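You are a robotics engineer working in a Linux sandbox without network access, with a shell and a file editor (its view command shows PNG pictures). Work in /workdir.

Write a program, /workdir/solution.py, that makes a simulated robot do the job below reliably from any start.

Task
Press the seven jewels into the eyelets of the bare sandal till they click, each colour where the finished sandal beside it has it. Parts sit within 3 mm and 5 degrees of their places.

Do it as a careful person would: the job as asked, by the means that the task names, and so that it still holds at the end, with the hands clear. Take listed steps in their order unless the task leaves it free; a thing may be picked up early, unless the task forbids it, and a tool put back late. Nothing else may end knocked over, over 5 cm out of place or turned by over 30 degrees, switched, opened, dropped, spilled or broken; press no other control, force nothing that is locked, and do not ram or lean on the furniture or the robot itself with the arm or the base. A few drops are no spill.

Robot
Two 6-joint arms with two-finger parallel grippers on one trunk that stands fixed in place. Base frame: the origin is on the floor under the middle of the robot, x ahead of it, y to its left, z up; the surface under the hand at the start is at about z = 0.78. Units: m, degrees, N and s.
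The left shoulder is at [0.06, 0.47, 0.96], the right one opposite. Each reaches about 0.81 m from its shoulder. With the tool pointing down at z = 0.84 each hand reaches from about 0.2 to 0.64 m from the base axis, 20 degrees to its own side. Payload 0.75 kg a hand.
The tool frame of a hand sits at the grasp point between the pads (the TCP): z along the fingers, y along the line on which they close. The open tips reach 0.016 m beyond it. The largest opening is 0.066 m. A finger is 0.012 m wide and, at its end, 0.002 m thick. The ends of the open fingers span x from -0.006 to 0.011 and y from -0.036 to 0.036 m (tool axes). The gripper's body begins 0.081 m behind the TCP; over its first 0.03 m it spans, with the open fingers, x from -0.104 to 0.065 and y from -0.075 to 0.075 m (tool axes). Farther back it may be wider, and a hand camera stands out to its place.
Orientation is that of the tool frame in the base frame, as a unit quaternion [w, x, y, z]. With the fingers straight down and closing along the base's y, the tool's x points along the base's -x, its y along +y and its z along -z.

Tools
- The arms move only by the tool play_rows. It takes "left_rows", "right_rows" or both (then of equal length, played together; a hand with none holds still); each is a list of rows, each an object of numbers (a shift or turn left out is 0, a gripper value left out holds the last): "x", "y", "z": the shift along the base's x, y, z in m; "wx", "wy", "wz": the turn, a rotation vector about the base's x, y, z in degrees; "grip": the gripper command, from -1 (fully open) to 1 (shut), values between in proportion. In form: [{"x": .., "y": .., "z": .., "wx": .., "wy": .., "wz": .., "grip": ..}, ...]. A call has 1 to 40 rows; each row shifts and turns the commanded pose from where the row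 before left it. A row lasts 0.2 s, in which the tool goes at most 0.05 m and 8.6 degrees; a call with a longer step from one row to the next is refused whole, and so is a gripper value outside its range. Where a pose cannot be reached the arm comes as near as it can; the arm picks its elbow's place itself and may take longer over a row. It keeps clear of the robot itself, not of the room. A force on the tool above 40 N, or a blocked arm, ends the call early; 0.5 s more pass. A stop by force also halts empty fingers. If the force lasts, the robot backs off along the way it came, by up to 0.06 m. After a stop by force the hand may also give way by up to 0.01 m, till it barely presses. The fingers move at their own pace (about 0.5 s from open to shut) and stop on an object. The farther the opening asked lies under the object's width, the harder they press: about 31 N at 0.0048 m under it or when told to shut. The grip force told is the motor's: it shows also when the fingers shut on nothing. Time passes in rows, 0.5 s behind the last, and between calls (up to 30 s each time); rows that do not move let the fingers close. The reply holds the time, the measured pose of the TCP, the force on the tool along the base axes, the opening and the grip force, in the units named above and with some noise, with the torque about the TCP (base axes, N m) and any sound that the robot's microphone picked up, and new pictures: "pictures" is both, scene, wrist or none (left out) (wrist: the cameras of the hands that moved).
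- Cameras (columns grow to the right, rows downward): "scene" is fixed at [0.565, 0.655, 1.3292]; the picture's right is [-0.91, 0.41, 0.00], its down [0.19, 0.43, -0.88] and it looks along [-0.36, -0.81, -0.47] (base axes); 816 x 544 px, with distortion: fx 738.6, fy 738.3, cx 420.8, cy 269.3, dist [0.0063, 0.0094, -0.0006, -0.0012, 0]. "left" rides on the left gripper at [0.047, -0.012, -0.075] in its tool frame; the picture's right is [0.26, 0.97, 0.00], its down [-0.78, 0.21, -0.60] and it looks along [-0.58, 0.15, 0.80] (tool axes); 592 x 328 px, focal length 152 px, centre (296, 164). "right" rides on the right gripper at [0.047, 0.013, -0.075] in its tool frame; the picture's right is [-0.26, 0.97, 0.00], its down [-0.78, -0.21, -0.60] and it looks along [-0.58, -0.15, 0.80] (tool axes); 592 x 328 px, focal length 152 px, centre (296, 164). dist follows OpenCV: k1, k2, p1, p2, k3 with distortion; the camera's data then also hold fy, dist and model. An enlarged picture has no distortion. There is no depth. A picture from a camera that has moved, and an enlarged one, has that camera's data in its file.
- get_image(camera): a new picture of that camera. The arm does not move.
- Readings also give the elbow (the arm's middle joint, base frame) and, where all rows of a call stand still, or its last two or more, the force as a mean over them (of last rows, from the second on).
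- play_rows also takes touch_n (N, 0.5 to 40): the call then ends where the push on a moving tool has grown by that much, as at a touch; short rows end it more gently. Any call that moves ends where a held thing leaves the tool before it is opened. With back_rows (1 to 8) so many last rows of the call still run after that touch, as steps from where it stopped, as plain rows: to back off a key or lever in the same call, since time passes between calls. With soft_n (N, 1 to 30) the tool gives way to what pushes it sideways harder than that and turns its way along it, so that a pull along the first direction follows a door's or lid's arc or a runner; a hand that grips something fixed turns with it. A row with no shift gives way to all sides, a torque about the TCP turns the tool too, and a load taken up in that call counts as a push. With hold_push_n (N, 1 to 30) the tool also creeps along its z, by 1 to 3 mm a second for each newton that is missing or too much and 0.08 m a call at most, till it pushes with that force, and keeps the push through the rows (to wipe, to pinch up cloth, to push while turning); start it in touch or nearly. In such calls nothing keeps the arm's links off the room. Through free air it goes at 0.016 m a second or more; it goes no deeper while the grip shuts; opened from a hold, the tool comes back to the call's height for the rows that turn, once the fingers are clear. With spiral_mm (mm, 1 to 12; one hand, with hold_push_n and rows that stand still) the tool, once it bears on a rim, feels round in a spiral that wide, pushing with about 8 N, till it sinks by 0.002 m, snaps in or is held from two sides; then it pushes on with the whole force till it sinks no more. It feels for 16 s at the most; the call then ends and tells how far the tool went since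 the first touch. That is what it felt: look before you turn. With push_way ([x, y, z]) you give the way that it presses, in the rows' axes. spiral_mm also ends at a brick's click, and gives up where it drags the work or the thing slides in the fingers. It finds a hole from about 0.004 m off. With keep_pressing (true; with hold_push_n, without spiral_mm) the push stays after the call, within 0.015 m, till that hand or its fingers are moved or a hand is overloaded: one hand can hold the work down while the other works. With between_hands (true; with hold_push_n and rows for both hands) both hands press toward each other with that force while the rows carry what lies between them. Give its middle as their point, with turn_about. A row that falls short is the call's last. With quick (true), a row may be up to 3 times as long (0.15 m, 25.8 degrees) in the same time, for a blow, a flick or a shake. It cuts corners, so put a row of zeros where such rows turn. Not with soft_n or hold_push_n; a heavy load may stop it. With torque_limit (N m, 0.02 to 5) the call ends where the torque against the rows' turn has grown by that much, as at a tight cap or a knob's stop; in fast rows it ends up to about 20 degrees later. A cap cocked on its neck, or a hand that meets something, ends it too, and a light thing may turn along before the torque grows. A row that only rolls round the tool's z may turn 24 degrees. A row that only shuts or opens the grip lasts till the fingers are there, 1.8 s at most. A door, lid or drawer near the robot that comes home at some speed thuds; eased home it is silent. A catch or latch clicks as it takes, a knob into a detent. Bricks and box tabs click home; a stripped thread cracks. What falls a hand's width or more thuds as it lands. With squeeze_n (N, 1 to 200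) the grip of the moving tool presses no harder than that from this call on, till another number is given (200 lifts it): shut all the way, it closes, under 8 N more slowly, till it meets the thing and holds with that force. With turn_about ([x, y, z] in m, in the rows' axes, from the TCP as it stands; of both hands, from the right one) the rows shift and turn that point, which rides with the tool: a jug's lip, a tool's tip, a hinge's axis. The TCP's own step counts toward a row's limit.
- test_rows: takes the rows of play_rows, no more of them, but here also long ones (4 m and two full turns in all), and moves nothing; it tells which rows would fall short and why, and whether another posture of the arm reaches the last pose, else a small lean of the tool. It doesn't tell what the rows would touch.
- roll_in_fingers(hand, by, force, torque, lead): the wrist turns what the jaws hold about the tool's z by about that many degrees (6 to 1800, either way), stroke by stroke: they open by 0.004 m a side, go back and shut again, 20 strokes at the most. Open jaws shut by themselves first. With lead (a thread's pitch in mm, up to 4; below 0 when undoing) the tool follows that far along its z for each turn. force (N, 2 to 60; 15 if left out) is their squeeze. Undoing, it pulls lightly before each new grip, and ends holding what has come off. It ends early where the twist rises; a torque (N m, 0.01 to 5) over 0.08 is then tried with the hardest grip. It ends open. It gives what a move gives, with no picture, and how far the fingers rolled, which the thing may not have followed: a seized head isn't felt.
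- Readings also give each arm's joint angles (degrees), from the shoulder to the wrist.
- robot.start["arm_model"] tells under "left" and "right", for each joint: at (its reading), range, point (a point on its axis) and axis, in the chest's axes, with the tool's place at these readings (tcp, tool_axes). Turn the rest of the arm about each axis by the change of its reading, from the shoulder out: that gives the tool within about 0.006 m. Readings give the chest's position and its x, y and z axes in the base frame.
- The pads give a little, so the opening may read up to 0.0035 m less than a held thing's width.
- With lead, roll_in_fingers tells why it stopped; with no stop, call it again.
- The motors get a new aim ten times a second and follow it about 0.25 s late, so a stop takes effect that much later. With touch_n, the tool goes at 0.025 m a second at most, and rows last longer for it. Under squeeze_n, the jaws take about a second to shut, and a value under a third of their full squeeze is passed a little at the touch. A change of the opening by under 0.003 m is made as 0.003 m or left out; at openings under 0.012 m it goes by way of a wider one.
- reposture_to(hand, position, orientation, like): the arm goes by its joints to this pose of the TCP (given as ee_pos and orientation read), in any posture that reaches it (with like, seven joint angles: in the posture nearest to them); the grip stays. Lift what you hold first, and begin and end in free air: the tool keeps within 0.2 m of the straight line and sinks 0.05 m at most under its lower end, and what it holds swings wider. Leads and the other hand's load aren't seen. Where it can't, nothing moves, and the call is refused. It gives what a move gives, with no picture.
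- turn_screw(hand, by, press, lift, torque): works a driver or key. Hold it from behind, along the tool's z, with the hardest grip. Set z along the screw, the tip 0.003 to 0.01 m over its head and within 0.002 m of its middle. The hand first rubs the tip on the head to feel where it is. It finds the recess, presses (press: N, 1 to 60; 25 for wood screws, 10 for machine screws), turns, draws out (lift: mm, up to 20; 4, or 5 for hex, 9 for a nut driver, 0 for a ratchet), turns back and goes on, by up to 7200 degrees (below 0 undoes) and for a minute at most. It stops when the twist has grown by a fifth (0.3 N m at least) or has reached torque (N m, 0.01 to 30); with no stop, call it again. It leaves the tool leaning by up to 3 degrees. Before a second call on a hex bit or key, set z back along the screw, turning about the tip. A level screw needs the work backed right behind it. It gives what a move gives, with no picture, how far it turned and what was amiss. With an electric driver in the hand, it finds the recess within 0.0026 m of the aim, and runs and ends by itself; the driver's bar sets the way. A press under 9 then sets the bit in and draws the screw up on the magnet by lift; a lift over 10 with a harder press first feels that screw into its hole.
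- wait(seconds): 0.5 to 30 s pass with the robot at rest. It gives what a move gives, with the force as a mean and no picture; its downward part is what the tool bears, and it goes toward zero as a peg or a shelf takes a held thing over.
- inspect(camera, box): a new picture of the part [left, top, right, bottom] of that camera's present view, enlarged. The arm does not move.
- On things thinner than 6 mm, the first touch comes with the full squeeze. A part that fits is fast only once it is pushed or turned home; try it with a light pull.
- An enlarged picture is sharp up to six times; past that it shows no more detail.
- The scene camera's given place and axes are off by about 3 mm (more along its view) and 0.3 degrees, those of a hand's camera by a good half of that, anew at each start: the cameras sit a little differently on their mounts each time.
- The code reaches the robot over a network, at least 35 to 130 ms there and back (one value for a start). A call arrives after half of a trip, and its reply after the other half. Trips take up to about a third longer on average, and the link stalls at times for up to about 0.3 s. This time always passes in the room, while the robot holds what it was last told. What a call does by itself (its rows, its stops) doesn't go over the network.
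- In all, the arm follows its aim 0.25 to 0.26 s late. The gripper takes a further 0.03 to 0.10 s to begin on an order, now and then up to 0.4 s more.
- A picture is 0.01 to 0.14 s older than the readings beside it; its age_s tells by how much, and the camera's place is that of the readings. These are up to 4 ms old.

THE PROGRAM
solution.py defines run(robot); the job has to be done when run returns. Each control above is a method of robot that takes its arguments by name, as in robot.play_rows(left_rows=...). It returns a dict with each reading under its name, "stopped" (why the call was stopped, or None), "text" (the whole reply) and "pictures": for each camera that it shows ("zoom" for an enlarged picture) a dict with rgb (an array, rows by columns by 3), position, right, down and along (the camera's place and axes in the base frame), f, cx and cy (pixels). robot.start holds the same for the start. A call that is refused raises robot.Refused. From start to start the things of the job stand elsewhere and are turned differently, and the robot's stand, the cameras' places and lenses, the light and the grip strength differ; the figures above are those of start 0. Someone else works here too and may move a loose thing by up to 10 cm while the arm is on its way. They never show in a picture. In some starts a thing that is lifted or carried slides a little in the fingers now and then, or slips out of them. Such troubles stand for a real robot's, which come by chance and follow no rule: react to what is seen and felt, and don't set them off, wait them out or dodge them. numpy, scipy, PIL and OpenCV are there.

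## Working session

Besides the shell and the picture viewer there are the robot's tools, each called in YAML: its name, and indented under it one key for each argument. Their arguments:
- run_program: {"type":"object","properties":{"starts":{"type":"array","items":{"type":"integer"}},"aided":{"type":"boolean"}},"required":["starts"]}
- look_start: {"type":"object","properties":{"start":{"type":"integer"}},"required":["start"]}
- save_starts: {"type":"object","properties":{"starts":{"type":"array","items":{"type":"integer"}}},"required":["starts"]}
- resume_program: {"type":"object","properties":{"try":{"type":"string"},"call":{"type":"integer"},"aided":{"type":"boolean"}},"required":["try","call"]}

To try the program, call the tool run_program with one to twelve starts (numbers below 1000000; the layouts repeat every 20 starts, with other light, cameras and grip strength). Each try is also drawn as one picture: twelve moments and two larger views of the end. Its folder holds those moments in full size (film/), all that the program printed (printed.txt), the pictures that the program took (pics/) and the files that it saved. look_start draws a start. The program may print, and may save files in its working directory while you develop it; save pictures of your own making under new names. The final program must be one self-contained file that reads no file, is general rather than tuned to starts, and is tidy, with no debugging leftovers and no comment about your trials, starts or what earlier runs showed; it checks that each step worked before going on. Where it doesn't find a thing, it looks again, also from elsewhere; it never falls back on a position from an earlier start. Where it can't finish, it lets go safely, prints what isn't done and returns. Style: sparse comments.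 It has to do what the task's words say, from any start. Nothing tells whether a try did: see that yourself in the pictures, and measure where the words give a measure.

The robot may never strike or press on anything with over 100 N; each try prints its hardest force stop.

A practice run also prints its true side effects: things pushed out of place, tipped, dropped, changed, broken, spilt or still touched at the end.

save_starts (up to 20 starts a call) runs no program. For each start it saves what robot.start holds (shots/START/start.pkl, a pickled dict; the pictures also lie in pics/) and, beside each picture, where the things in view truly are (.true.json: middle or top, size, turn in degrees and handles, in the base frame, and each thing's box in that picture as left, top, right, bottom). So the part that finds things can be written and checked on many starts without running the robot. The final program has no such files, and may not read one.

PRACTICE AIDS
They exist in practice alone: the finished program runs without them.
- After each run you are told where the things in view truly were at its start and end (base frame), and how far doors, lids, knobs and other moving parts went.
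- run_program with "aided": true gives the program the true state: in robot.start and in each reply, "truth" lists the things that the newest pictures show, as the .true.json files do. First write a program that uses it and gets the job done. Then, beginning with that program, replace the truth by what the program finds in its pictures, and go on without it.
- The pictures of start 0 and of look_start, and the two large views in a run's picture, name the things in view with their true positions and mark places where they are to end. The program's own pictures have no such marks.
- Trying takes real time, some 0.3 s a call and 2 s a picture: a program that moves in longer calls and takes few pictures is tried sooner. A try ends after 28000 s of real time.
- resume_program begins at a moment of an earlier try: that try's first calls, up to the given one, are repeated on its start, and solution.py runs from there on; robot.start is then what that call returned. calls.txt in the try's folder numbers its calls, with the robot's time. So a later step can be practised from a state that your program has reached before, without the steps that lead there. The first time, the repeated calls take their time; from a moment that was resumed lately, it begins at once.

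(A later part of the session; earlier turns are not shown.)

```bash
cd /workdir && ls && wc -l src/*.py x/*.py
```

```text
a1.py
a2.py
a3.py
a4.py
a5.py
a6.py
build.py
ctx.py
dev.py
ds.py
e1.py
e2.py
e3.py
e4.py
ed.py
exlib.py
fv.py
j1.py
j2.py
j3.py
j4.py
je.py
jv.py
jx.py
kin.py
lg.py
ly.py
mont.py
mv.py
of.py
p1.py
p2.py
pics
r1.py
r2.py
runs
s1.py
se.py
shots
sm.py
solution.py
src
start0
sv.py
t.py
t2.py
v
x
  102 src/a_base.py
  222 src/b_view.py
  169 src/c_arm.py
  163 src/d_jewel.py
  104 src/e_strap.py
   80 src/e_tboard.py
  187 src/f_hand.py
  111 src/g_plan.py
  419 src/h_job.py
    4 src/z_run.py
   95 x/dbg.py
   21 x/e10.py
   69 x/e11.py
   46 x/e12.py
   14 x/e5.py
   17 x/e6.py
   18 x/e7.py
   59 x/e8.py
   62 x/e9.py
   28 x/lib.py
 1990 total
```

```bash
cd /workdir && cat src/a_base.py src/b_view.py src/c_arm.py
```

```text
import contextlib
import copy
import functools
import itertools

import cv2
import numpy as np
from scipy.optimize import least_squares
from scipy.spatial.transform import Rotation

MM = 1e-3
AHEAD, LEFT, UP = np.eye(3)
DOWN = np.diag([-1.0, 1.0, -1.0])
TABLE = 0.78


class Failed(Exception):
    """A step did not work."""


class NotFound(Failed):
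    """A search all over the table was in vain."""


def unit(v):
    v = np.asarray(v, float)
    return v / np.maximum(np.linalg.norm(v, axis=-1, keepdims=True), 1e-12)


def norm(v):
    return float(np.linalg.norm(v))


def cross(a, b):
    return np.array([a[1] * b[2] - a[2] * b[1], a[2] * b[0] - a[0] * b[2], a[0] * b[1] - a[1] * b[0]])


def turn(w):
    return cv2.Rodrigues(np.array(w, float))[0]


def about(axis, degrees):
    return turn(unit(axis) * np.radians(degrees))


def turn_of(R):
    return Rotation.from_matrix(R).as_rotvec()


def angle(a, b):
    return float(np.degrees(np.arccos(np.clip(unit(a) @ unit(b), -1, 1))))


def turn_onto(a, b):
    """Smallest rotation that takes direction a to direction b."""
    w = cross(unit(a), unit(b))
    return about(w if norm(w) > 1e-9 else frame_along(a)[:, 0], angle(a, b))


def frame_along(z, x_hint=None):
    z = unit(z)
    if x_hint is None or norm(cross(z, x_hint)) < 1e-6:
        x_hint = np.eye(3)[np.argmin(np.abs(z))]
    y = unit(cross(z, x_hint))
    return np.column_stack([cross(y, z), y, z])


class Pose:
    def __init__(self, R=np.eye(3), p=(0, 0, 0)):
        self.R, self.p = np.array(R, float), np.array(p, float)

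    def __call__(self, points):
        return np.asarray(points) @ self.R.T + self.p

    def __mul__(self, other):
        return Pose(self.R @ other.R, self(other.p))

    def inv(self):
        return Pose(self.R.T, -self.R.T @ self.p)

    def shifted(self, d):
        return Pose(self.R, self.p + d)

    def to(self, other):
        """Shift and rotation vector that lead to the other pose."""
        return np.r_[other.p - self.p, turn_of(other.R @ self.R.T)]

    def moved(self, step):
        return Pose(turn(step[3:]) @ self.R, self.p + step[:3])

    @property
    def z(self):
        return self.R[:, 2]


def level(pose):
    return Pose(turn_onto(pose.z, UP) @ pose.R, pose.p)


def pose_of_picture(pic):
    R = np.column_stack([pic["right"], pic["down"], pic["along"]])
    return Pose(Rotation.from_matrix(R).as_matrix(), pic["position"])


# ---------------------------------------------------------------- pictures

def plain_tones(rgb, light):
    return rgb @ np.float32([[0.15, 0.15, 0.08], [0.8, -0.8, 0.0], [0.4, 0.4, -0.8]]).T / (light[..., None] + 40)


def ratio_tones(rgb, light):
    """Brass that mirrors a dark ground keeps its outline only in the ratios of the colours."""
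    return np.log(rgb + 15) @ np.float32([[0.08, 0.08, 0.04], [0.6, -0.6, 0.0], [0.24, 0.36, -0.6]]).T


class View:
    """A picture with its camera's pose, and a mask of what the own fingers hide."""

    def __init__(self, rgb, f, centre, pose):
        self.raw, self.f, self.c, self.pose = rgb, float(f), np.array(centre, float), pose
        self.rgb = cv2.GaussianBlur(rgb.astype(np.float32), (0, 0), 0.7)
        self.size = np.array(rgb.shape[1::-1])
        self.hidden = np.zeros(rgb.shape[:2], np.uint8)
        self.tones = plain_tones

    def project(self, X):
        d = (np.asarray(X) - self.pose.p) @ self.pose.R
        return d[..., :2] / np.maximum(d[..., 2:], 1e-4) * self.f + self.c

    def depth(self, X):
        return (np.asarray(X) - self.pose.p) @ self.pose.z

    def ray(self, uv):
        d = (np.asarray(uv, float) - self.c) / self.f
        return unit(np.concatenate([d, np.ones_like(d[..., :1])], -1) @ self.pose.R.T)

    def on_level(self, uv, z):
        d = self.ray(uv)
        return self.pose.p + d * (z - self.pose.p[2]) / np.minimum(d[..., 2:], -0.05)

    def sample(self, uv, image=None):
        uv = np.asarray(uv, np.float32) - 0.5
        flat = uv if uv.ndim == 3 else uv.reshape(1, -1, 2)
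        out = cv2.remap(self.rgb if image is None else image, flat, None, cv2.INTER_LINEAR,
                        borderMode=cv2.BORDER_REPLICATE)
        return out if uv.ndim == 3 else out[0]

    def sees(self, uv, margin=2):
        inside = ((uv > margin) & (uv < self.size - margin)).all(-1)
        ij = np.clip(uv, 0, self.size - 1).astype(int)
        return inside & (self.hidden[ij[..., 1], ij[..., 0]] == 0)

    def hide(self, corners, margin=1.0 * MM):
        hull = cv2.convexHull(np.clip(self.project(corners), -2e4, 2e4).astype(np.int32))
        cv2.fillConvexPoly(self.hidden, hull, 1)
        cv2.polylines(self.hidden, [hull], True, 1, int(2 * margin * self.f / max(self.depth(corners).max(), 0.02)) + 1)

    def warped(self, homography, size):
        """Picture and mask of what is unseen, for a mapping from new pixels to own ones."""
        half = np.array([[1, 0, 0.5], [0, 1, 0.5], [0, 0, 1]])
        H = np.linalg.inv(half) @ homography @ half
        flags = cv2.INTER_LINEAR | cv2.WARP_INVERSE_MAP
        rgb = cv2.warpPerspective(self.rgb, H, size, flags=flags, borderMode=cv2.BORDER_REPLICATE)
        return rgb, cv2.warpPerspective(self.hidden, H, size, flags=flags, borderValue=1)

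    def matrix(self):
        return np.array([[self.f, 0, self.c[0]], [0, self.f, self.c[1]], [0, 0, 1]])

    def facing(self, X, metres_a_pixel, side):
        """The surroundings of X as a camera pointed straight at it would show them."""
        d = X - self.pose.p
        pose = Pose(frame_along(d, self.pose.R[:, 0]), self.pose.p)
        f = norm(d) / metres_a_pixel
        K = np.array([[f, 0, side / 2], [0, f, side / 2], [0, 0, 1]])
        shrink = self.f / self.depth(X) * metres_a_pixel
        source = self
        if shrink > 1.5:
            source = View(cv2.GaussianBlur(self.rgb, (0, 0), 0.35 * shrink), self.f, self.c, self.pose)
            source.hidden = self.hidden
        rgb, hidden = source.warped(self.matrix() @ self.pose.R.T @ pose.R @ np.linalg.inv(K), (side, side))
        out = View(rgb, f, (side / 2, side / 2), pose)
        out.rgb, out.hidden = rgb, hidden
        return out

    def plan(self, z, corner, metres_a_pixel, size):
        """Top view of the level z; columns run along x and rows along y."""
        M = np.array([[metres_a_pixel, 0, corner[0]], [0, metres_a_pixel, corner[1]], [0, 0, z]])
        M[:, 2] -= self.pose.p
        rgb, hidden = self.warped(self.matrix() @ self.pose.R.T @ M, size)
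        j, i = np.meshgrid(np.arange(size[0]), np.arange(size[1]))
        ahead = self.pose.z @ M
        return rgb, (hidden > 0) | (ahead[0] * j + ahead[1] * i + ahead[2] < 0.02)


def nearest_edges(view, X, tangent, reach):
    """For outline points: pixel, normal, offset of the best colour edge along it, and its strength."""
    uv = view.project(X)
    t = unit(view.project(X + 1e-4 * tangent) - uv)
    n = np.column_stack([-t[:, 1], t[:, 0]])
    step = max(0.5, reach / 10)
    s = np.arange(-reach - step, reach + 1.01 * step, step)
    at = uv[:, None] + n[:, None] * s[None, :, None]
    gap = max(0.75, 0.7 * step) * n[:, None]
    side = 1.2 * t[:, None]
    a, b = ((view.sample(at + d + side) + view.sample(at + d - side)) / 2 for d in (gap, -gap))
    light = (a + b).mean(axis=(1, 2))[:, None] / 2
    g = np.linalg.norm(view.tones(a, light) - view.tones(b, light), axis=2)
    peak = (g[:, 1:-1] >= g[:, :-2]) & (g[:, 1:-1] >= g[:, 2:])
    k = 1 + np.argmax(peak * np.sqrt(g[:, 1:-1]) * np.exp(-0.7 * (s[1:-1] / reach) ** 2), axis=1)
    i = np.arange(len(X))
    lo, mid, hi = g[i, k - 1], g[i, k], g[i, k + 1]
    offset = s[k] + step * np.clip(0.5 * (lo - hi) / np.minimum(lo - 2 * mid + hi, -1e-6), -1, 1)
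    strength = mid * peak[i, k - 1] * view.sees(uv) * view.sees(uv + n * offset[:, None])
    return uv, n, offset, strength


def fit_outline(view, outline, pose, spread, reaches, prior=None):
    """Rigid pose whose outline lies on the picture's edges, and the share of it that does.

    outline(eye) gives points, tangents and weights as seen from eye in the model's frame;
    spread holds the six standard deviations around the prior pose, in the base's axes."""
    prior = prior or pose
    stiff = np.diag(1 / np.asarray(spread, float) ** 2)
    for reach in reaches:
        X, T, w = outline(pose.inv()(view.pose.p))
        X = pose(X)
        uv, n, offset, strength = nearest_edges(view, X, T @ pose.R.T, reach)
        d = (X - view.pose.p) @ view.pose.R
        lift = np.column_stack([n, -(n * d[:, :2]).sum(1) / d[:, 2]]) * (view.f / d[:, 2:]) @ view.pose.R.T
        J = np.hstack([lift, np.cross(X - pose.p, lift)])
        w = w * np.clip(strength / 0.06, 0, 1)
        back = pose.to(prior)
        step = np.zeros(6)
        for width in (reach, 0.5 * reach, 0.3 * reach):
            width = max(width, 0.7)
            k = w / (1 + ((offset - J @ step) / width) ** 2) ** 2 / max(1.0, 0.1 * reach ** 2)
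            step = np.linalg.solve(J.T @ (k[:, None] * J) + stiff, J.T @ (k * offset) + stiff @ back)
        pose = pose.moved(step)
    return pose, support(view, outline, pose)


def support(view, outline, pose, least=0.4):
    """Share of the outline in sight that lies on edges; less in sight than least counts against it."""
    X, T, w = outline(pose.inv()(view.pose.p))
    uv, _, offset, strength = nearest_edges(view, pose(X), T @ pose.R.T, 2.5)
    seen = w * view.sees(uv)
    good = np.clip(strength / 0.06, 0, 1) / (1 + (offset / 1.2) ** 4)
    return float((seen * good).sum() / max(seen.sum(), least * w.sum()))


SECTORS = 8


def sector_of(tangents):
    return np.round(np.arctan2(tangents[:, 0], -tangents[:, 1]) / np.pi * SECTORS).astype(int) % SECTORS


def edge_sectors(rgb, hidden, tones=plain_tones):
    """Strength of edges, by the direction across them."""
    tone = tones(rgb, cv2.blur(rgb.mean(2), (9, 9)))
    gx, gy = cv2.Sobel(tone, -1, 1, 0) / 4, cv2.Sobel(tone, -1, 0, 1) / 4
    xx, yy, xy = (gx * gx).sum(2), (gy * gy).sum(2), (gx * gy).sum(2)
    strength, across = np.sqrt(xx + yy), 0.5 * np.arctan2(2 * xy, xx - yy)
    strength = strength / (strength + 0.06) * (strength > 0.8 * cv2.blur(strength, (5, 5)))
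    return [np.where(hidden, 0.25, strength * np.cos(across - k * np.pi / SECTORS) ** 8).astype(np.float32)
            for k in range(SECTORS)]


def shifted(image, d):
    return cv2.warpAffine(image, np.float32([[1, 0, -d[0]], [0, 1, -d[1]]]), image.shape[::-1])


def fit_parts(view, parts, guess, within, spread):
    """Pose of a rigid thing whose separate parts, given by parts(eye), are each sought first."""
    pieces = parts(guess.inv()(view.pose.p))
    centres = np.array([X.mean(0) for X, _, _ in pieces])
    pixel, reach = 0.5 * MM, int(within / 0.5e-3) + 8
    near = view.facing(guess(centres.mean(0)), pixel, 2 * (reach + 130))
    edges = edge_sectors(near.rgb, near.hidden > 0)
    maps = []
    for X, T, _ in pieces:
        uv = near.project(guess(X))
        sectors = sector_of(near.project(guess(X + 1e-4 * T)) - uv)
        corners = np.clip(uv, reach, near.size - reach - 1).astype(int) - reach
        maps.append(sum(edges[s][v:v + 2 * reach + 1, u:u + 2 * reach + 1] for (u, v), s in zip(corners, sectors)) / len(X))
    loose = [cv2.GaussianBlur(cv2.dilate(m, np.ones((5, 5))), (0, 0), 1) for m in maps]
    spots = near.project(guess(centres))
    arms = spots - spots.mean(0)
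    options = []
    for roll in np.unique(np.round(np.linspace(-2, 2, 9) * spread[5], 2)):
        for growth in np.linspace(-1.3, 1.3, 7) * within / view.depth(guess.p):
            moves = growth * arms + roll * arms[:, ::-1] * [-1, 1]
            _, score, _, at = cv2.minMaxLoc(sum(shifted(m, d) for m, d in zip(loose, moves)))
            options.append((score, at + moves))
    found, trust = [], []
    v, u = np.mgrid[:2 * reach + 1, :2 * reach + 1]
    for m, spot, at in zip(maps, spots, max(options, key=lambda option: option[0])[1]):
        _, score, _, peak = cv2.minMaxLoc(m * (np.hypot(u - at[0], v - at[1]) < 5))
        found.append(spot + peak - reach)
        trust.append(max(score - 0.27, 0.0) * 4)

    def misfit(step):
        gaps = (near.project(guess.moved(step)(centres)) - found) * np.array(trust)[:, None]
        return np.r_[gaps.ravel(), step / spread]

    pose = guess.moved(least_squares(misfit, np.zeros(6), loss="soft_l1", x_scale=spread).x)
    reaches = [max(2.0, r * MM * view.f / view.depth(pose.p)) for r in (1.2, 1.0, 0.7, 0.5, 0.4)]
    return fit_outline(view, lambda eye: joined(parts(eye)), pose, spread, reaches, guess)


def circle(centre, radius, count):
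    a = np.arange(count) * 2 * np.pi / count
    ring = np.column_stack([np.cos(a), np.sin(a), 0 * a])
    return centre + radius * ring, np.column_stack([-ring[:, 1], ring[:, 0], 0 * a]), np.ones(count)


def line(a, b, count):
    a, b = np.asarray(a, float), np.asarray(b, float)
    s = (np.arange(count)[:, None] + 0.5) / count
    return a + s * (b - a), np.tile(unit(b - a), (count, 1)), np.ones(count)


def joined(parts):
    return tuple(np.concatenate(column) for column in zip(*parts))


# ---------------------------------------------------------------- arms

JOINTS = [0, 1, 3, 4, 5, 6]
FULL_OPENING = 0.066


class Chain:
    """Kinematics of one arm."""

    def __init__(self, model, chest):
        self.at = np.radians(np.array(model["at"])[JOINTS])
        self.range = np.radians(np.array(model["range"])[JOINTS])
        self.points = chest(np.array(model["point"])[JOINTS])
        self.axes = unit(np.array(model["axis"])[JOINTS]) @ chest.R.T
        self.tool = chest * Pose(Rotation.from_matrix(np.array(model["tool_axes"]).T).as_matrix(), model["tcp"])
        self.shoulder = self.points[1]

    def forward(self, q):
        R, t, points, axes = np.eye(3), np.zeros(3), [], []
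        for point, axis, change in zip(self.points, self.axes, q - self.at):
            points.append(R @ point + t)
            axes.append(R @ axis)
            R = R @ turn(axis * change)
            t = points[-1] - R @ point
        pose = Pose(R, t) * self.tool
        return pose, np.vstack([np.cross(axes, pose.p - np.array(points)).T, np.transpose(axes)])

    def inverse(self, pose, q):
        """Joint angles for the pose, found from q on, and what remains of the way."""
        q = np.array(q, float)
        for _ in range(40):
            now, J = self.forward(q)
            miss = now.to(pose)
            if np.abs(miss).max() < 1e-6:
                break
            step = np.linalg.solve(J.T @ J + (1e-7 + 0.01 * miss @ miss) * np.eye(6), J.T @ miss)
            q += step / max(1.0, np.abs(step).max() / 0.5)
        return q, norm(miss)

    def posture(self, pose):
        """Elbow-up joint angles for the pose, or None if it is not well within reach."""
        wrist = pose.p - 0.2 * pose.z - self.shoulder
        if norm(wrist) > 0.66:
            return None
        before = self.tool.p - 0.2 * self.tool.z - self.shoulder
        swing = np.arctan2(wrist[1], wrist[0]) - np.arctan2(before[1], before[0])
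        q = np.array([self.at[0] + swing * self.axes[0, 2], 0.3, 1.3, 0.0, 1.3, 0.0])
        now = self.forward(q)[0]
        roll = turn_of(now.R.T @ turn_onto(pose.z, now.z) @ pose.R)[2]
        q[5] = roll * np.sign(self.axes[5] @ self.tool.z)
        q, miss = self.inverse(pose, q)
        q[3:] = (q[3:] + np.pi) % (2 * np.pi) - np.pi
        if q[4] < 0:
            q[3:] = q[3] - np.pi * np.sign(q[3]), -q[4], q[5] - np.pi * np.sign(q[5])
        inside = (q > self.range[:, 0] + 0.12).all() and (q < self.range[:, 1] - 0.08).all()
        return q if miss < 1e-4 and inside and q[2] > np.radians(30) and q[4] > np.radians(12) else None


class Arm:
    """Moves one arm exactly, by leading each joint's command by what its friction holds back."""

    def __init__(self, robot, side, sounds):
        start = robot.start
        self.robot, self.side, self.sounds = robot, side, sounds
        self.chain = Chain(start["arm_model"][side], Pose(np.array(start["chest axes"]).T, start["chest position"]))
        self.lead = np.zeros(6)
        self.read(start)

    def read(self, reply):
        w, x, y, z = reply[self.side + "_orientation"]
        self.pose = Pose(Rotation.from_quat([x, y, z, w]).as_matrix(), reply[self.side + "_ee_pos"])
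        q = np.radians(np.array(reply[self.side + "_joint angles"])[JOINTS])
        model, J = self.chain.forward(q)
        weight = np.array([9.0, 9.0, 9.0, 1.0, 1.0, 1.0])
        self.q = q + np.linalg.solve(J.T @ (weight[:, None] * J) + np.eye(6), J.T @ (weight * model.to(self.pose)))
        self.width = reply[self.side + "_gripper_width"]
        self.force = np.array(reply.get(self.side + "_mean force", reply[self.side + "_contact_force"]))
        self.hear(reply)

    def hear(self, reply):
        self.sounds.extend(str(reply.get("heard", "")).split(", "))

    def slack(self):
        out = norm((self.pose.p - self.chain.shoulder)[:2])
        return np.radians([0.13, 0.2 + 1.1 * out, 0.42, 0.17, 0.25, 0.1])

    def play(self, poses, grip=None, rest=0, **options):
        rows = []
        for a, b in zip(poses, poses[1:]):
            step = a.to(b)
            parts = int(max(norm(step[:3]) / 0.049, np.degrees(norm(step[3:])) / 8.5)) + 1
            values = np.r_[step[:3], np.degrees(step[3:])] / parts
            rows += [dict(zip(("x", "y", "z", "wx", "wy", "wz"), map(float, values))) for _ in range(parts)]
        rows += [{} for _ in range(rest)]
        if grip is not None:
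            rows[0]["grip"] = float(grip)
        for k in range(0, len(rows), 40):
            reply = self.robot.play_rows(**{self.side + "_rows": rows[k:k + 40]}, **options)
            self.read(reply)
            if reply["stopped"]:
                break
        return reply["stopped"]

    def near_posture(self, goal):
        """Joint angles for a goal close by; joints that hardly need to move are left where they stick."""
        q = self.chain.inverse(goal, self.q)[0]
        stays = np.abs(q - self.q) < np.radians([0.05, 0.05, 0.6, 0.1, 0.05, 0.4])
        J = self.chain.forward(q)[1] * np.array([1, 1, 1, 0.03, 0.03, 0.03])[:, None]
        back = (self.q - q) * stays
        free = J * ~stays
        return q + back - np.linalg.solve(free.T @ free + 1e-5 * np.eye(6), free.T @ J @ back)

    def move(self, goal, pace=0.035, rest=1):
        way = self.pose.to(goal)
        q0, q1 = self.q, self.chain.posture(goal)
        if q1 is None or (norm(way[:3]) < 0.1 and norm(way[3:]) < 0.5):
            q1 = self.near_posture(goal)
        p0, p1 = self.chain.forward(q0)[0].p, self.chain.forward(q1)[0].p
        count = int(max(norm(p1 - p0) / pace, np.abs(q1 - q0).max() / 0.13)) + 1
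        track = [q0]
        for s in np.r_[np.arange(1, count), count - 0.35, count - 0.1, count] / count:
            q = q0 + s * (q1 - q0)
            track.append(self.chain.inverse(Pose(self.chain.forward(q)[0].R, p0 + s * (p1 - p0)), q)[0])
        slack, lead = self.slack(), self.lead
        aims = [q0 + lead]
        for before, q in zip(track, track[1:]):
            lead = np.clip(lead + 40 * (q - before), -slack, slack)
            if len(aims) == 1:
                aims.append(q0 + 0.5 * (self.lead + lead))
            aims.append(q + lead)
        stopped = self.play([self.chain.forward(q)[0] for q in aims], rest=rest)
        self.lead = np.clip(aims[-1] - self.q, -slack, slack) if norm(q1 - q0) < 0.05 else lead
        if stopped:
            self.lead = np.zeros(6)
            raise Failed(f"the {self.side} arm was stopped ({stopped})")

    def shift(self, step, pace=0.035):
        self.move(self.pose.shifted(step), pace)

    def travel(self, goal, clear=TABLE + 0.115):
        """Goes to the goal at a height that clears the sandals."""
        for pose in (self.pose, goal):
            if pose.p[2] < clear - 0.005:
                self.move(pose.shifted(UP * (clear - pose.p[2])))
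        self.move(goal)

    def strain(self, pose):
        """How awkward the pose is: a stretched arm is inexact, and the wrist must keep room to turn."""
        q = self.chain.posture(pose)
        if q is None:
            return np.inf
        q = np.degrees(q)
        return 2 * max(0, 58 - q[2]) + 2 * max(0, abs(q[5]) - 160) + max(0, 25 - q[4]) + max(0, abs(q[3]) - 100)

    def touch_down(self, pose):
        """Lowers the hand through the pose till something holds it up, then takes the load off."""
        self.move(pose.shifted(0.012 * UP), pace=0.012)
        for depth in (0.006, 0.012, 0.018):
            goal = pose.shifted(-depth * UP)
            self.move(goal, pace=0.005)
            short = self.pose.p[2] - goal.p[2]
            if short > 0.004:
                break
        self.play([goal, goal.shifted(short * UP)])

    def push(self, force, way, seconds):
        self.play([], rest=round(seconds / 0.2), hold_push_n=force, push_way=[float(c) for c in way])
```

```bash
cd /workdir && cat src/d_jewel.py src/e_strap.py src/e_tboard.py
```

```text
# ---------------------------------------------------------------- jewels

# Radius and height of a jewel from the pin's tip to the stone's top, about the middle of its brass cup.
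PROFILE = MM * np.array([(0, -11.25), (1.3, -11.25), (2.4, -9.85), (2.4, -8.75), (2.1, -8.25), (2.1, -4.25),
                         (7.3, -4.25), (8, -3.55), (8, 4.25), (6.9, 4.25), (6.6, 6.3), (4.2, 8.1), (0, 8.1)])
BASE, RIM, STONE = 7, 8, 9
HALF_CUP, TOP, PIN_LENGTH = 4.25 * MM, 8.1 * MM, 7 * MM


def radius_at(z):
    return np.interp(z, PROFILE[:, 1] + 1e-8 * np.arange(len(PROFILE)), PROFILE[:, 0], left=-1, right=-1)


def jewel_outline(eye):
    """Edges of a jewel that show from eye."""
    far, azimuth = np.hypot(eye[0], eye[1]), np.arctan2(eye[1], eye[0])
    run = np.diff(PROFILE, axis=0)
    normal = unit(np.column_stack([run[:, 1], -run[:, 0]]))
    level = normal[:, 0] * PROFILE[:-1, 0] + normal[:, 1] * (PROFILE[:-1, 1] - eye[2])
    parts = []
    for k, (r, z) in enumerate(PROFILE[1:-1], 1):
        X, T, w = circle((0, 0, z), r, int(r / 0.13e-3))
        towards = X[:, :2] @ eye[:2] / r
        below, above = normal[k - 1, 0] * towards > level[k - 1], normal[k, 0] * towards > level[k]
        crease = k == STONE or (k == RIM and eye[2] < z) or (k == BASE and eye[2] < -0.5 * far)
        keep = (below | above) if crease else below != above
        parts.append((X[keep], T[keep], w[keep]))
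    for k in np.flatnonzero(np.abs(level) < normal[:, 0] * far):
        for sign in (-1, 1):
            a = azimuth + sign * np.arccos(level[k] / (normal[k, 0] * far))
            ends = PROFILE[k:k + 2, [0, 0, 1]] * [np.cos(a), np.sin(a), 1]
            parts.append(line(*ends, int(norm(run[k]) / 0.8e-3 + 0.7)))
    X, T, w = joined(parts)
    path = X[:, None] + unit(eye - X)[:, None] * MM * np.arange(1, 20, 1.3)[:, None]
    shown = ~(np.hypot(path[..., 0], path[..., 1]) < radius_at(path[..., 2]) - 0.15 * MM).any(1)
    return X[shown], T[shown], w[shown]


def jewel_faces(eye, points):
    """What the lines of sight through these points meet first: 0 nothing, 1 brass, 2 the stone."""
    path = points[:, None] - unit(eye - points)[:, None] * MM * np.arange(-13, 13, 0.4)[:, None]
    inside = np.hypot(path[..., 0], path[..., 1]) < radius_at(path[..., 2])
    height = path[np.arange(len(points)), inside.argmax(1), 2]
    return inside.any(1) * (1 + (height > PROFILE[STONE, 1]))


def brass_map(rgb):
    r, g, b = np.moveaxis(np.log(rgb + 6), -1, 0)
    return np.clip((g - b - 0.25) / 0.8, 0, 1) * np.clip((r - g + 0.12) / 0.12, 0, 1)


GRAIN, STAMP = 0.7 * MM, 41


@functools.lru_cache(maxsize=None)
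def jewel_stamps():
    """Look of a jewel for axes spread evenly round a camera: axis, brass filter, edge pixels and their sectors."""
    stamps = []
    grid = (np.mgrid[:STAMP, :STAMP][::-1].reshape(2, -1).T - STAMP // 2) * GRAIN
    for tilt in np.radians(np.arange(0, 181, 18)):
        count = max(1, round(24 * np.sin(tilt)))
        R = about([0, 1, 0], np.degrees(tilt))
        eye = np.array([0, 0, -0.15]) @ R
        faces = jewel_faces(eye, np.column_stack([grid, np.zeros(len(grid))]) @ R).reshape(STAMP, STAMP)
        brass, stone = (faces == 1) * 1.0, (faces == 2) * 1.0
        around = cv2.dilate(brass + stone, np.ones((7, 7))) - brass + stone
        weights = (brass / brass.sum() - around / around.sum()).astype(np.float32)
        X, T, _ = jewel_outline(eye)
        for roll in np.arange(count) * 360 / count:
            Q = about(UP, roll) @ R
            x, t = X[::2] @ Q.T, T[::2] @ Q.T
            pixels = np.round(x[:, :2] * 0.15 / (0.15 + x[:, 2:]) / GRAIN).astype(int) + STAMP // 2
            spin = cv2.getRotationMatrix2D((STAMP // 2, STAMP // 2), -roll, 1)
            stamps.append((Q[:, 2], cv2.warpAffine(weights, spin, (STAMP, STAMP)), pixels, sector_of(t)))
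    return stamps


def jewel_guesses(view, place, within, axis=None, cone=180, count=7):
    """Rough poses of a jewel near place, the likeliest first."""
    span = 2 * int(within / GRAIN) + 1
    near = view.facing(place, GRAIN, span + STAMP - 1)
    hidden = near.hidden > 0
    brass = np.where(hidden, 0.2, brass_map(near.rgb)).astype(np.float32)
    edges = edge_sectors(near.rgb, hidden, ratio_tones)
    found = []
    for direction, weights, pixels, sectors in jewel_stamps():
        direction = near.pose.R @ direction
        if axis is None or angle(direction, axis) < cone:
            score = sum(edges[s][v:v + span, u:u + span] for (u, v), s in zip(pixels, sectors)) / len(pixels)
            _, best, _, at = cv2.minMaxLoc(score + 0.6 * cv2.matchTemplate(brass, weights, cv2.TM_CCORR))
            spot = near.pose.p + near.ray(np.array(at) + STAMP / 2) * norm(place - near.pose.p)
            found.append((best, Pose(frame_along(direction), spot)))
    picked = []
    for score, pose in sorted(found, key=lambda item: -item[0]):
        if len(picked) < count and all(angle(pose.z, p.z) > 20 or norm(pose.p - p.p) > 5 * MM for _, p in picked):
            picked.append((score, pose))
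    return [pose for score, pose in picked if score > 0.7 * picked[0][0]]


class Jewel:
    """A jewel's pose as one picture shows it, with how well it fits and its stone's tone."""

    def __init__(self, view, guess, within, lean, reaches=(2.2, 1.8, 1.4, 1.0, 0.8, 0.6, 0.4, 0.4)):
        pixel = max(norm(guess.p - view.pose.p) / view.f, 0.2 * MM)
        near = view.facing(guess.p, pixel, 2 * int(0.02 / pixel))
        near.tones = ratio_tones
        reaches = [max(2.0, reach * MM / pixel) for reach in reaches]
        self.pose, self.fit = fit_outline(near, jewel_outline, guess, [within] * 3 + [lean] * 3, reaches)
        self.eye, self.lean = view.pose.p, lean
        points = self.pose.p + (np.mgrid[:STAMP, :STAMP].reshape(2, -1).T - STAMP // 2) * GRAIN @ near.pose.R[:, :2].T
        faces = jewel_faces(self.pose.inv()(self.eye), self.pose.inv()(points))
        uv = near.project(points)
        rgb, seen = near.sample(uv), near.sees(uv)
        stone = seen & (faces == 2)
        self.tone = np.median(rgb[stone], axis=0) if stone.sum() > 40 else None
        shown = float(seen[faces > 0].mean()) if faces.any() else 0.0
        self.score = self.fit - miscoloured(rgb, seen, faces) - max(0.0, 0.6 - shown)


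def miscoloured(rgb, seen, faces):
    """Share of a jewel's area that is not brassy where it should be, or brassy where it should not."""
    brass, glare = brass_map(rgb), np.clip((rgb[:, :2].min(1) - 215) / 25, 0, 1)
    cup, stone = seen & (faces == 1), seen & (faces == 2)
    away = cv2.distanceTransform(np.uint8(faces == 0).reshape(STAMP, STAMP), cv2.DIST_L2, 3).ravel()
    ground = np.percentile(np.append(brass[seen & (away > 4)], 0), 80)
    pale = (1 - np.clip(np.maximum(2 * brass, 0.8 * glare)[cup], 0, 1)).sum()
    wrong = max(0.3 * pale, 1.5 * pale - 0.4 * cup.sum() - 0.15 * stone.sum())
    wrong += np.clip(2 * brass[stone] - 0.6, 0, 1).sum()
    wrong += 1.5 * np.clip(3 * (brass[seen & (away > 1.5) & (away <= 4)] - ground - 0.2), 0, 1).sum()
    return wrong / max(cup.sum() + stone.sum(), 1)


def find_jewel(view, place, within, axis=None, cone=180):
    """The jewel near place that fits best. Seen end-on, its lean hardly shows, and the expected one is kept."""
    def best_of(starts, lean, *reaches):
        jewels = [Jewel(view, start, 0.015, lean, *reaches) for start in starts]
        for jewel in jewels:
            jewel.score -= 10 * max(0.0, abs(view.depth(jewel.pose.p) - view.depth(place)) - within - 0.012)
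        return max(jewels, key=lambda jewel: jewel.score)

    def at_best_distance(jewel):
        while 0.2 < jewel.score < 0.9 and view.depth(place) < 0.25:
            starts = [jewel.pose.shifted(share * (jewel.pose.p - view.pose.p)) for share in (-0.14, -0.07, 0.07, 0.14)]
            other = best_of(starts, jewel.lean, (1.2, 1.0, 0.8, 0.6, 0.4, 0.4))
            if other.score < jewel.score + 0.03:
                return other if other.score > jewel.score else jewel
            jewel = other
        return jewel

    guesses = jewel_guesses(view, place, within, axis, cone)
    if not guesses:
        return None
    best = at_best_distance(best_of(guesses, 0.5))
    for expected in (UP, -UP) if axis is None else (axis,):
        aslant = 90 - abs(90 - angle(expected, view.pose.p - place))
        if aslant < 40 and any(angle(guess.z, expected) < 40 for guess in guesses):
            for guess in jewel_guesses(view, place, within, expected, 14, 1):
                jewel = at_best_distance(best_of([Pose(frame_along(expected), guess.p)], 0.002))
                if jewel.score > best.score - 0.0018 * (50 - aslant):
                    return jewel
    return best


# ---------------------------------------------------------------- sandals

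# A strap's frame lies in its middle eyelet, with y towards the toe and z along the eyelets.
EYELETS = MM * np.array([(0, 0, 0), (28, 0, -0.7), (-28, 0, -0.7), (15, 31, -2.3), (-15, 31, -2.3),
                         (15, -31, 2.5), (-15, -31, 2.5)])
PLACES = ("the middle", "the middle right", "the middle left", "the toe right", "the toe left", "the heel right", "the heel left")
RING = 5.6 * MM
SEAT = np.array([0, 0, 4.6 * MM])
STRAP_HEIGHT, INSOLE_HEIGHT = 0.069, 0.027
ALL_SET, NONE_SET = [True] * len(EYELETS), [False] * len(EYELETS)


def strap_parts(filled, eye):
    """Outlines of a strap's seven places: a jewel where one is set, else the eyelet."""
    parts = []
    for spot, full in zip(EYELETS, filled):
        if full:
            X, T, w = jewel_outline(eye - spot - SEAT)
            head = X[:, 2] > -4.3 * MM
            parts.append((X[head] + spot + SEAT, T[head], 0.4 * w[head]))
        else:
            parts.append(circle(spot, RING, 36))
    return parts


def fit_strap(view, guess, filled, within, lean):
    return fit_parts(view, functools.partial(strap_parts, filled), guess, within, np.array([within] * 3 + [lean] * 3))


def peaks(score, apart, count):
    score, found = score.copy(), []
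    for _ in range(count):
        _, best, _, at = cv2.minMaxLoc(score)
        found.append((best, at))
        cv2.circle(score, at, apart, -1e9, -1)
    return found


def strap_guesses(view, place, reach):
    """Rough poses of the patterns of seven light spots on a dark ground near place, the clearest first."""
    pixel = 1.5 * MM
    side = int(2 * reach / pixel)
    corner = place[:2] - reach
    rgb, hidden = view.plan(place[2], corner, pixel, (side, side))
    light = np.log(rgb.max(2) + 15)
    ground = cv2.morphologyEx(light, cv2.MORPH_OPEN, np.ones((17, 17)))
    spots = np.where(hidden, 0.1, cv2.GaussianBlur(np.minimum(light - ground, 0.8), (0, 0), 2.2)).astype(np.float32)
    between = [(a + b) / 2 for a, b in itertools.combinations(EYELETS, 2) if 0.031 < norm(a - b) < 0.04]
    options = []
    for yaw, scale in itertools.product(range(0, 180, 6), (0.92, 1.0, 1.1)):
        R = about(UP, yaw)[:2] * scale / pixel
        on = np.array([shifted(spots, R @ spot) for spot in EYELETS])
        off = np.mean([shifted(spots, R @ spot) for spot in between], axis=0)
        options.append((on.mean(0) + on.min(0) - 2 * off, yaw, scale))
    scores = np.array([option[0] for option in options])
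    guesses = []
    for score, (u, v) in peaks(scores.max(0), 30, 4):
        _, yaw, scale = options[scores[:, v, u].argmax()]
        spot = np.r_[corner + pixel * np.array([u + 0.5, v + 0.5]), place[2]]
        if score > 0.1:
            guesses.append(Pose(about(UP, yaw), view.pose.p + (spot - view.pose.p) / scale))
    return guesses


def toe_ahead(view, strap):
    """How clearly the insole runs on behind the strap rather than ahead of it."""
    patch = np.array([(x, y, INSOLE_HEIGHT - STRAP_HEIGHT) for x in (-0.012, 0, 0.012) for y in (0.11, 0.125, 0.14)])
    warmth = []
    for sign in (-1, 1):
        uv = view.project(strap(patch * [1, sign, 1]))
        rgb = np.log(view.sample(uv)[view.sees(uv)] + 6)
        warmth.append(np.median(rgb[:, 0] - rgb[:, 2]) if len(rgb) > 2 else None)
    return 0.0 if None in warmth else float(warmth[0] - warmth[1])


def jewel_spots(view, place, reach, count):
    """Places near place that show a round brassy thing of a jewel's size."""
    side = int(2 * reach / MM)
    corner = place[:2] - reach
    rgb, hidden = view.plan(place[2], corner, MM, (side, side))
    rims = []
    for k, edges in enumerate(edge_sectors(rgb, hidden)):
        edges = cv2.GaussianBlur(cv2.dilate(edges, np.ones((3, 3))), (0, 0), 1.5)
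        out = 8 * np.array([np.cos(k * np.pi / SECTORS), np.sin(k * np.pi / SECTORS)])
        rims += [shifted(edges, out), shifted(edges, -out)]
    brass = cv2.dilate(cv2.blur(brass_map(rgb), (5, 5)), np.ones((11, 11)))
    score = np.exp(np.log(np.array(rims) + 0.05).mean(0)) * np.minimum(brass, 0.8) * ~hidden
    return [np.r_[corner + MM * (np.array(at) + 0.5), place[2]] for best, at in peaks(score, 15, count) if best > 0.07]


def bare_eyelets(view, strap):
    """For each place, whether it shows a brass ring round a dark hole."""
    bare = []
    for spot in EYELETS:
        middle, ring = (view.sample(view.project(strap(circle(spot, r, 16)[0]))) for r in (1.5 * MM, 4.4 * MM))
        bare.append(bool(brass_map(ring).mean() > 0.3 and middle.mean() < 0.9 * ring.mean()))
    return bare


def stone_tones(view, strap):
    top = np.vstack([circle(SEAT + 7 * MM * UP, r * MM, 12)[0] for r in (1.5, 3, 4.5)])
    return [np.median(view.sample(view.project(strap(spot + top))), axis=0) for spot in EYELETS]


# ---------------------------------------------------------------- the board

class Block:
    """A flat thing with rounded corners; its frame lies in the middle of its top."""

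    def __init__(self, pose, half, radius, margin=0.0):
        self.pose, self.half, self.radius, self.margin = pose, np.array(half), radius, margin

    def beside(self, points):
        d = np.abs(self.pose.inv()(points)[..., :2]) - self.half + self.radius
        return np.linalg.norm(np.maximum(d, 0), axis=-1) + np.minimum(d.max(-1), 0) - self.radius

    def clearance(self, points):
        return np.maximum(self.beside(points) - self.margin, self.pose.inv()(points)[..., 2] - MM)

    def placed(self, pose):
        return Block(pose * self.pose, self.half, self.radius, self.margin)

    def sides(self, pitch):
        parts = []
        for x, y, R in ((*self.half, 0), (*self.half[::-1], 90), (*self.half, 180), (*self.half[::-1], 270)):
            ends = (self.pose * Pose(about(UP, R)))([(x, self.radius - y, 0), (x, y - self.radius, 0)])
            parts.append(line(*ends, int(2 * y / pitch)))
        return parts


BOARD = Block(Pose(), (0.125, 0.23), 2 * MM)
RACK = Block(Pose(p=(-0.02, -0.165, 0.012)), (0.082, 0.042), 4 * MM)
HOLES = np.array([(x, y, 0) for x in (-0.06, -0.02, 0.02) for y in (-0.022, 0.022)] + [(0.06, 0, 0)])
SAMPLE_ON_BOARD = Pose(p=(0.062, 0.12, 0.058))
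TABLE_TOP = Block(Pose(p=(0, 0, -0.012)), (9, 9), 0)
SANDAL = [Block(Pose(p=(0, -0.052, INSOLE_HEIGHT - STRAP_HEIGHT)), (0.036, 0.126), 0.034, 7 * MM),
          Block(Pose(p=(0, 0.005, INSOLE_HEIGHT - STRAP_HEIGHT)), (0.052, 0.07), 0.04, 5 * MM),
          Block(Pose(), (0.048, 0.045), 0.01, 5 * MM)]
BOARD_LINES = joined(BOARD.sides(3 * MM) + RACK.sides(2 * MM) + [circle(h, 2.7 * MM, 12) for h in RACK.pose(HOLES)])


def fit_board(view, guess, within, swing):
    """The board's pose, sought that far round the guess and turned by up to swing degrees, and how well it fits."""
    pixel = 0.008 * max(view.pose.p[2] - TABLE, 0.15)
    middle = view.on_level(view.size / 2, guess.p[2])
    reach, side = int(within / pixel), int(0.16 / pixel) * 2
    corner = middle[:2] - pixel * (side / 2 + reach)
    X, T, _ = BOARD_LINES
    levels = {z: edge_sectors(*view.plan(guess.p[2] + z, corner, pixel, (side + 2 * reach,) * 2)) for z in set(X[:, 2])}
    levels = {z: [cv2.GaussianBlur(edges - 0.25, (0, 0), 1.2) for edges in sectors] for z, sectors in levels.items()}
    options = []
    for yaw in range(-swing, swing + 1, 2):
        pose = guess * RACK.pose * Pose(about(UP, yaw)) * RACK.pose.inv()
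        pixels = ((pose(X)[:, :2] - corner) / pixel).astype(int) - reach
        score = np.zeros((2 * reach, 2 * reach), np.float32)
        for (u, v), sector, z in zip(pixels, sector_of(T @ pose.R.T), X[:, 2]):
            if 0 <= min(u, v) and max(u, v) < side:
                score += levels[z][sector][v:v + 2 * reach, u:u + 2 * reach]
        _, best, _, at = cv2.minMaxLoc(score)
        options.append((best, pose.shifted(np.r_[(np.array(at) - reach) * pixel, 0])))
    pose = max(options, key=lambda option: option[0])[1]
    return fit_outline(view, lambda eye: BOARD_LINES, pose, [0.01] * 3 + [0.05] * 3, [8, 6, 5, 4, 3, 2, 2])


def lowest(jewel):
    """Height of what the jewel lies on, or of the rim of the hole that it stands in."""
    if angle(jewel.z, UP) < 25:
        return jewel.p[2] - HALF_CUP
    return jewel.p[2] + (PROFILE @ [-norm(jewel.z[:2]), jewel.z[2]]).min()


def blocks_round(jewel, eye, blocks):
    """The blocks that rise above a jewel's ground, moved along the line of sight till it rests on that ground."""
    sight, places = unit(jewel.p - eye), []
    for ground in blocks:
        depth = (jewel.p[2] - lowest(jewel) - ground.pose.inv()(jewel.p)[2]) / (sight @ ground.pose.z)
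        place = jewel.p + depth * sight
        higher = [block for block in blocks if ground.pose.inv()(block.pose.p)[2] > 3 * MM]
        amiss = max([0.0, ground.beside(place)] + [4 * MM - block.beside(place) for block in higher])
        places.append((abs(depth) + 6 * amiss, jewel.p - place, higher))
    _, shift, higher = min(places, key=lambda item: item[0])
    return [block.placed(Pose(p=shift)) for block in higher]
```

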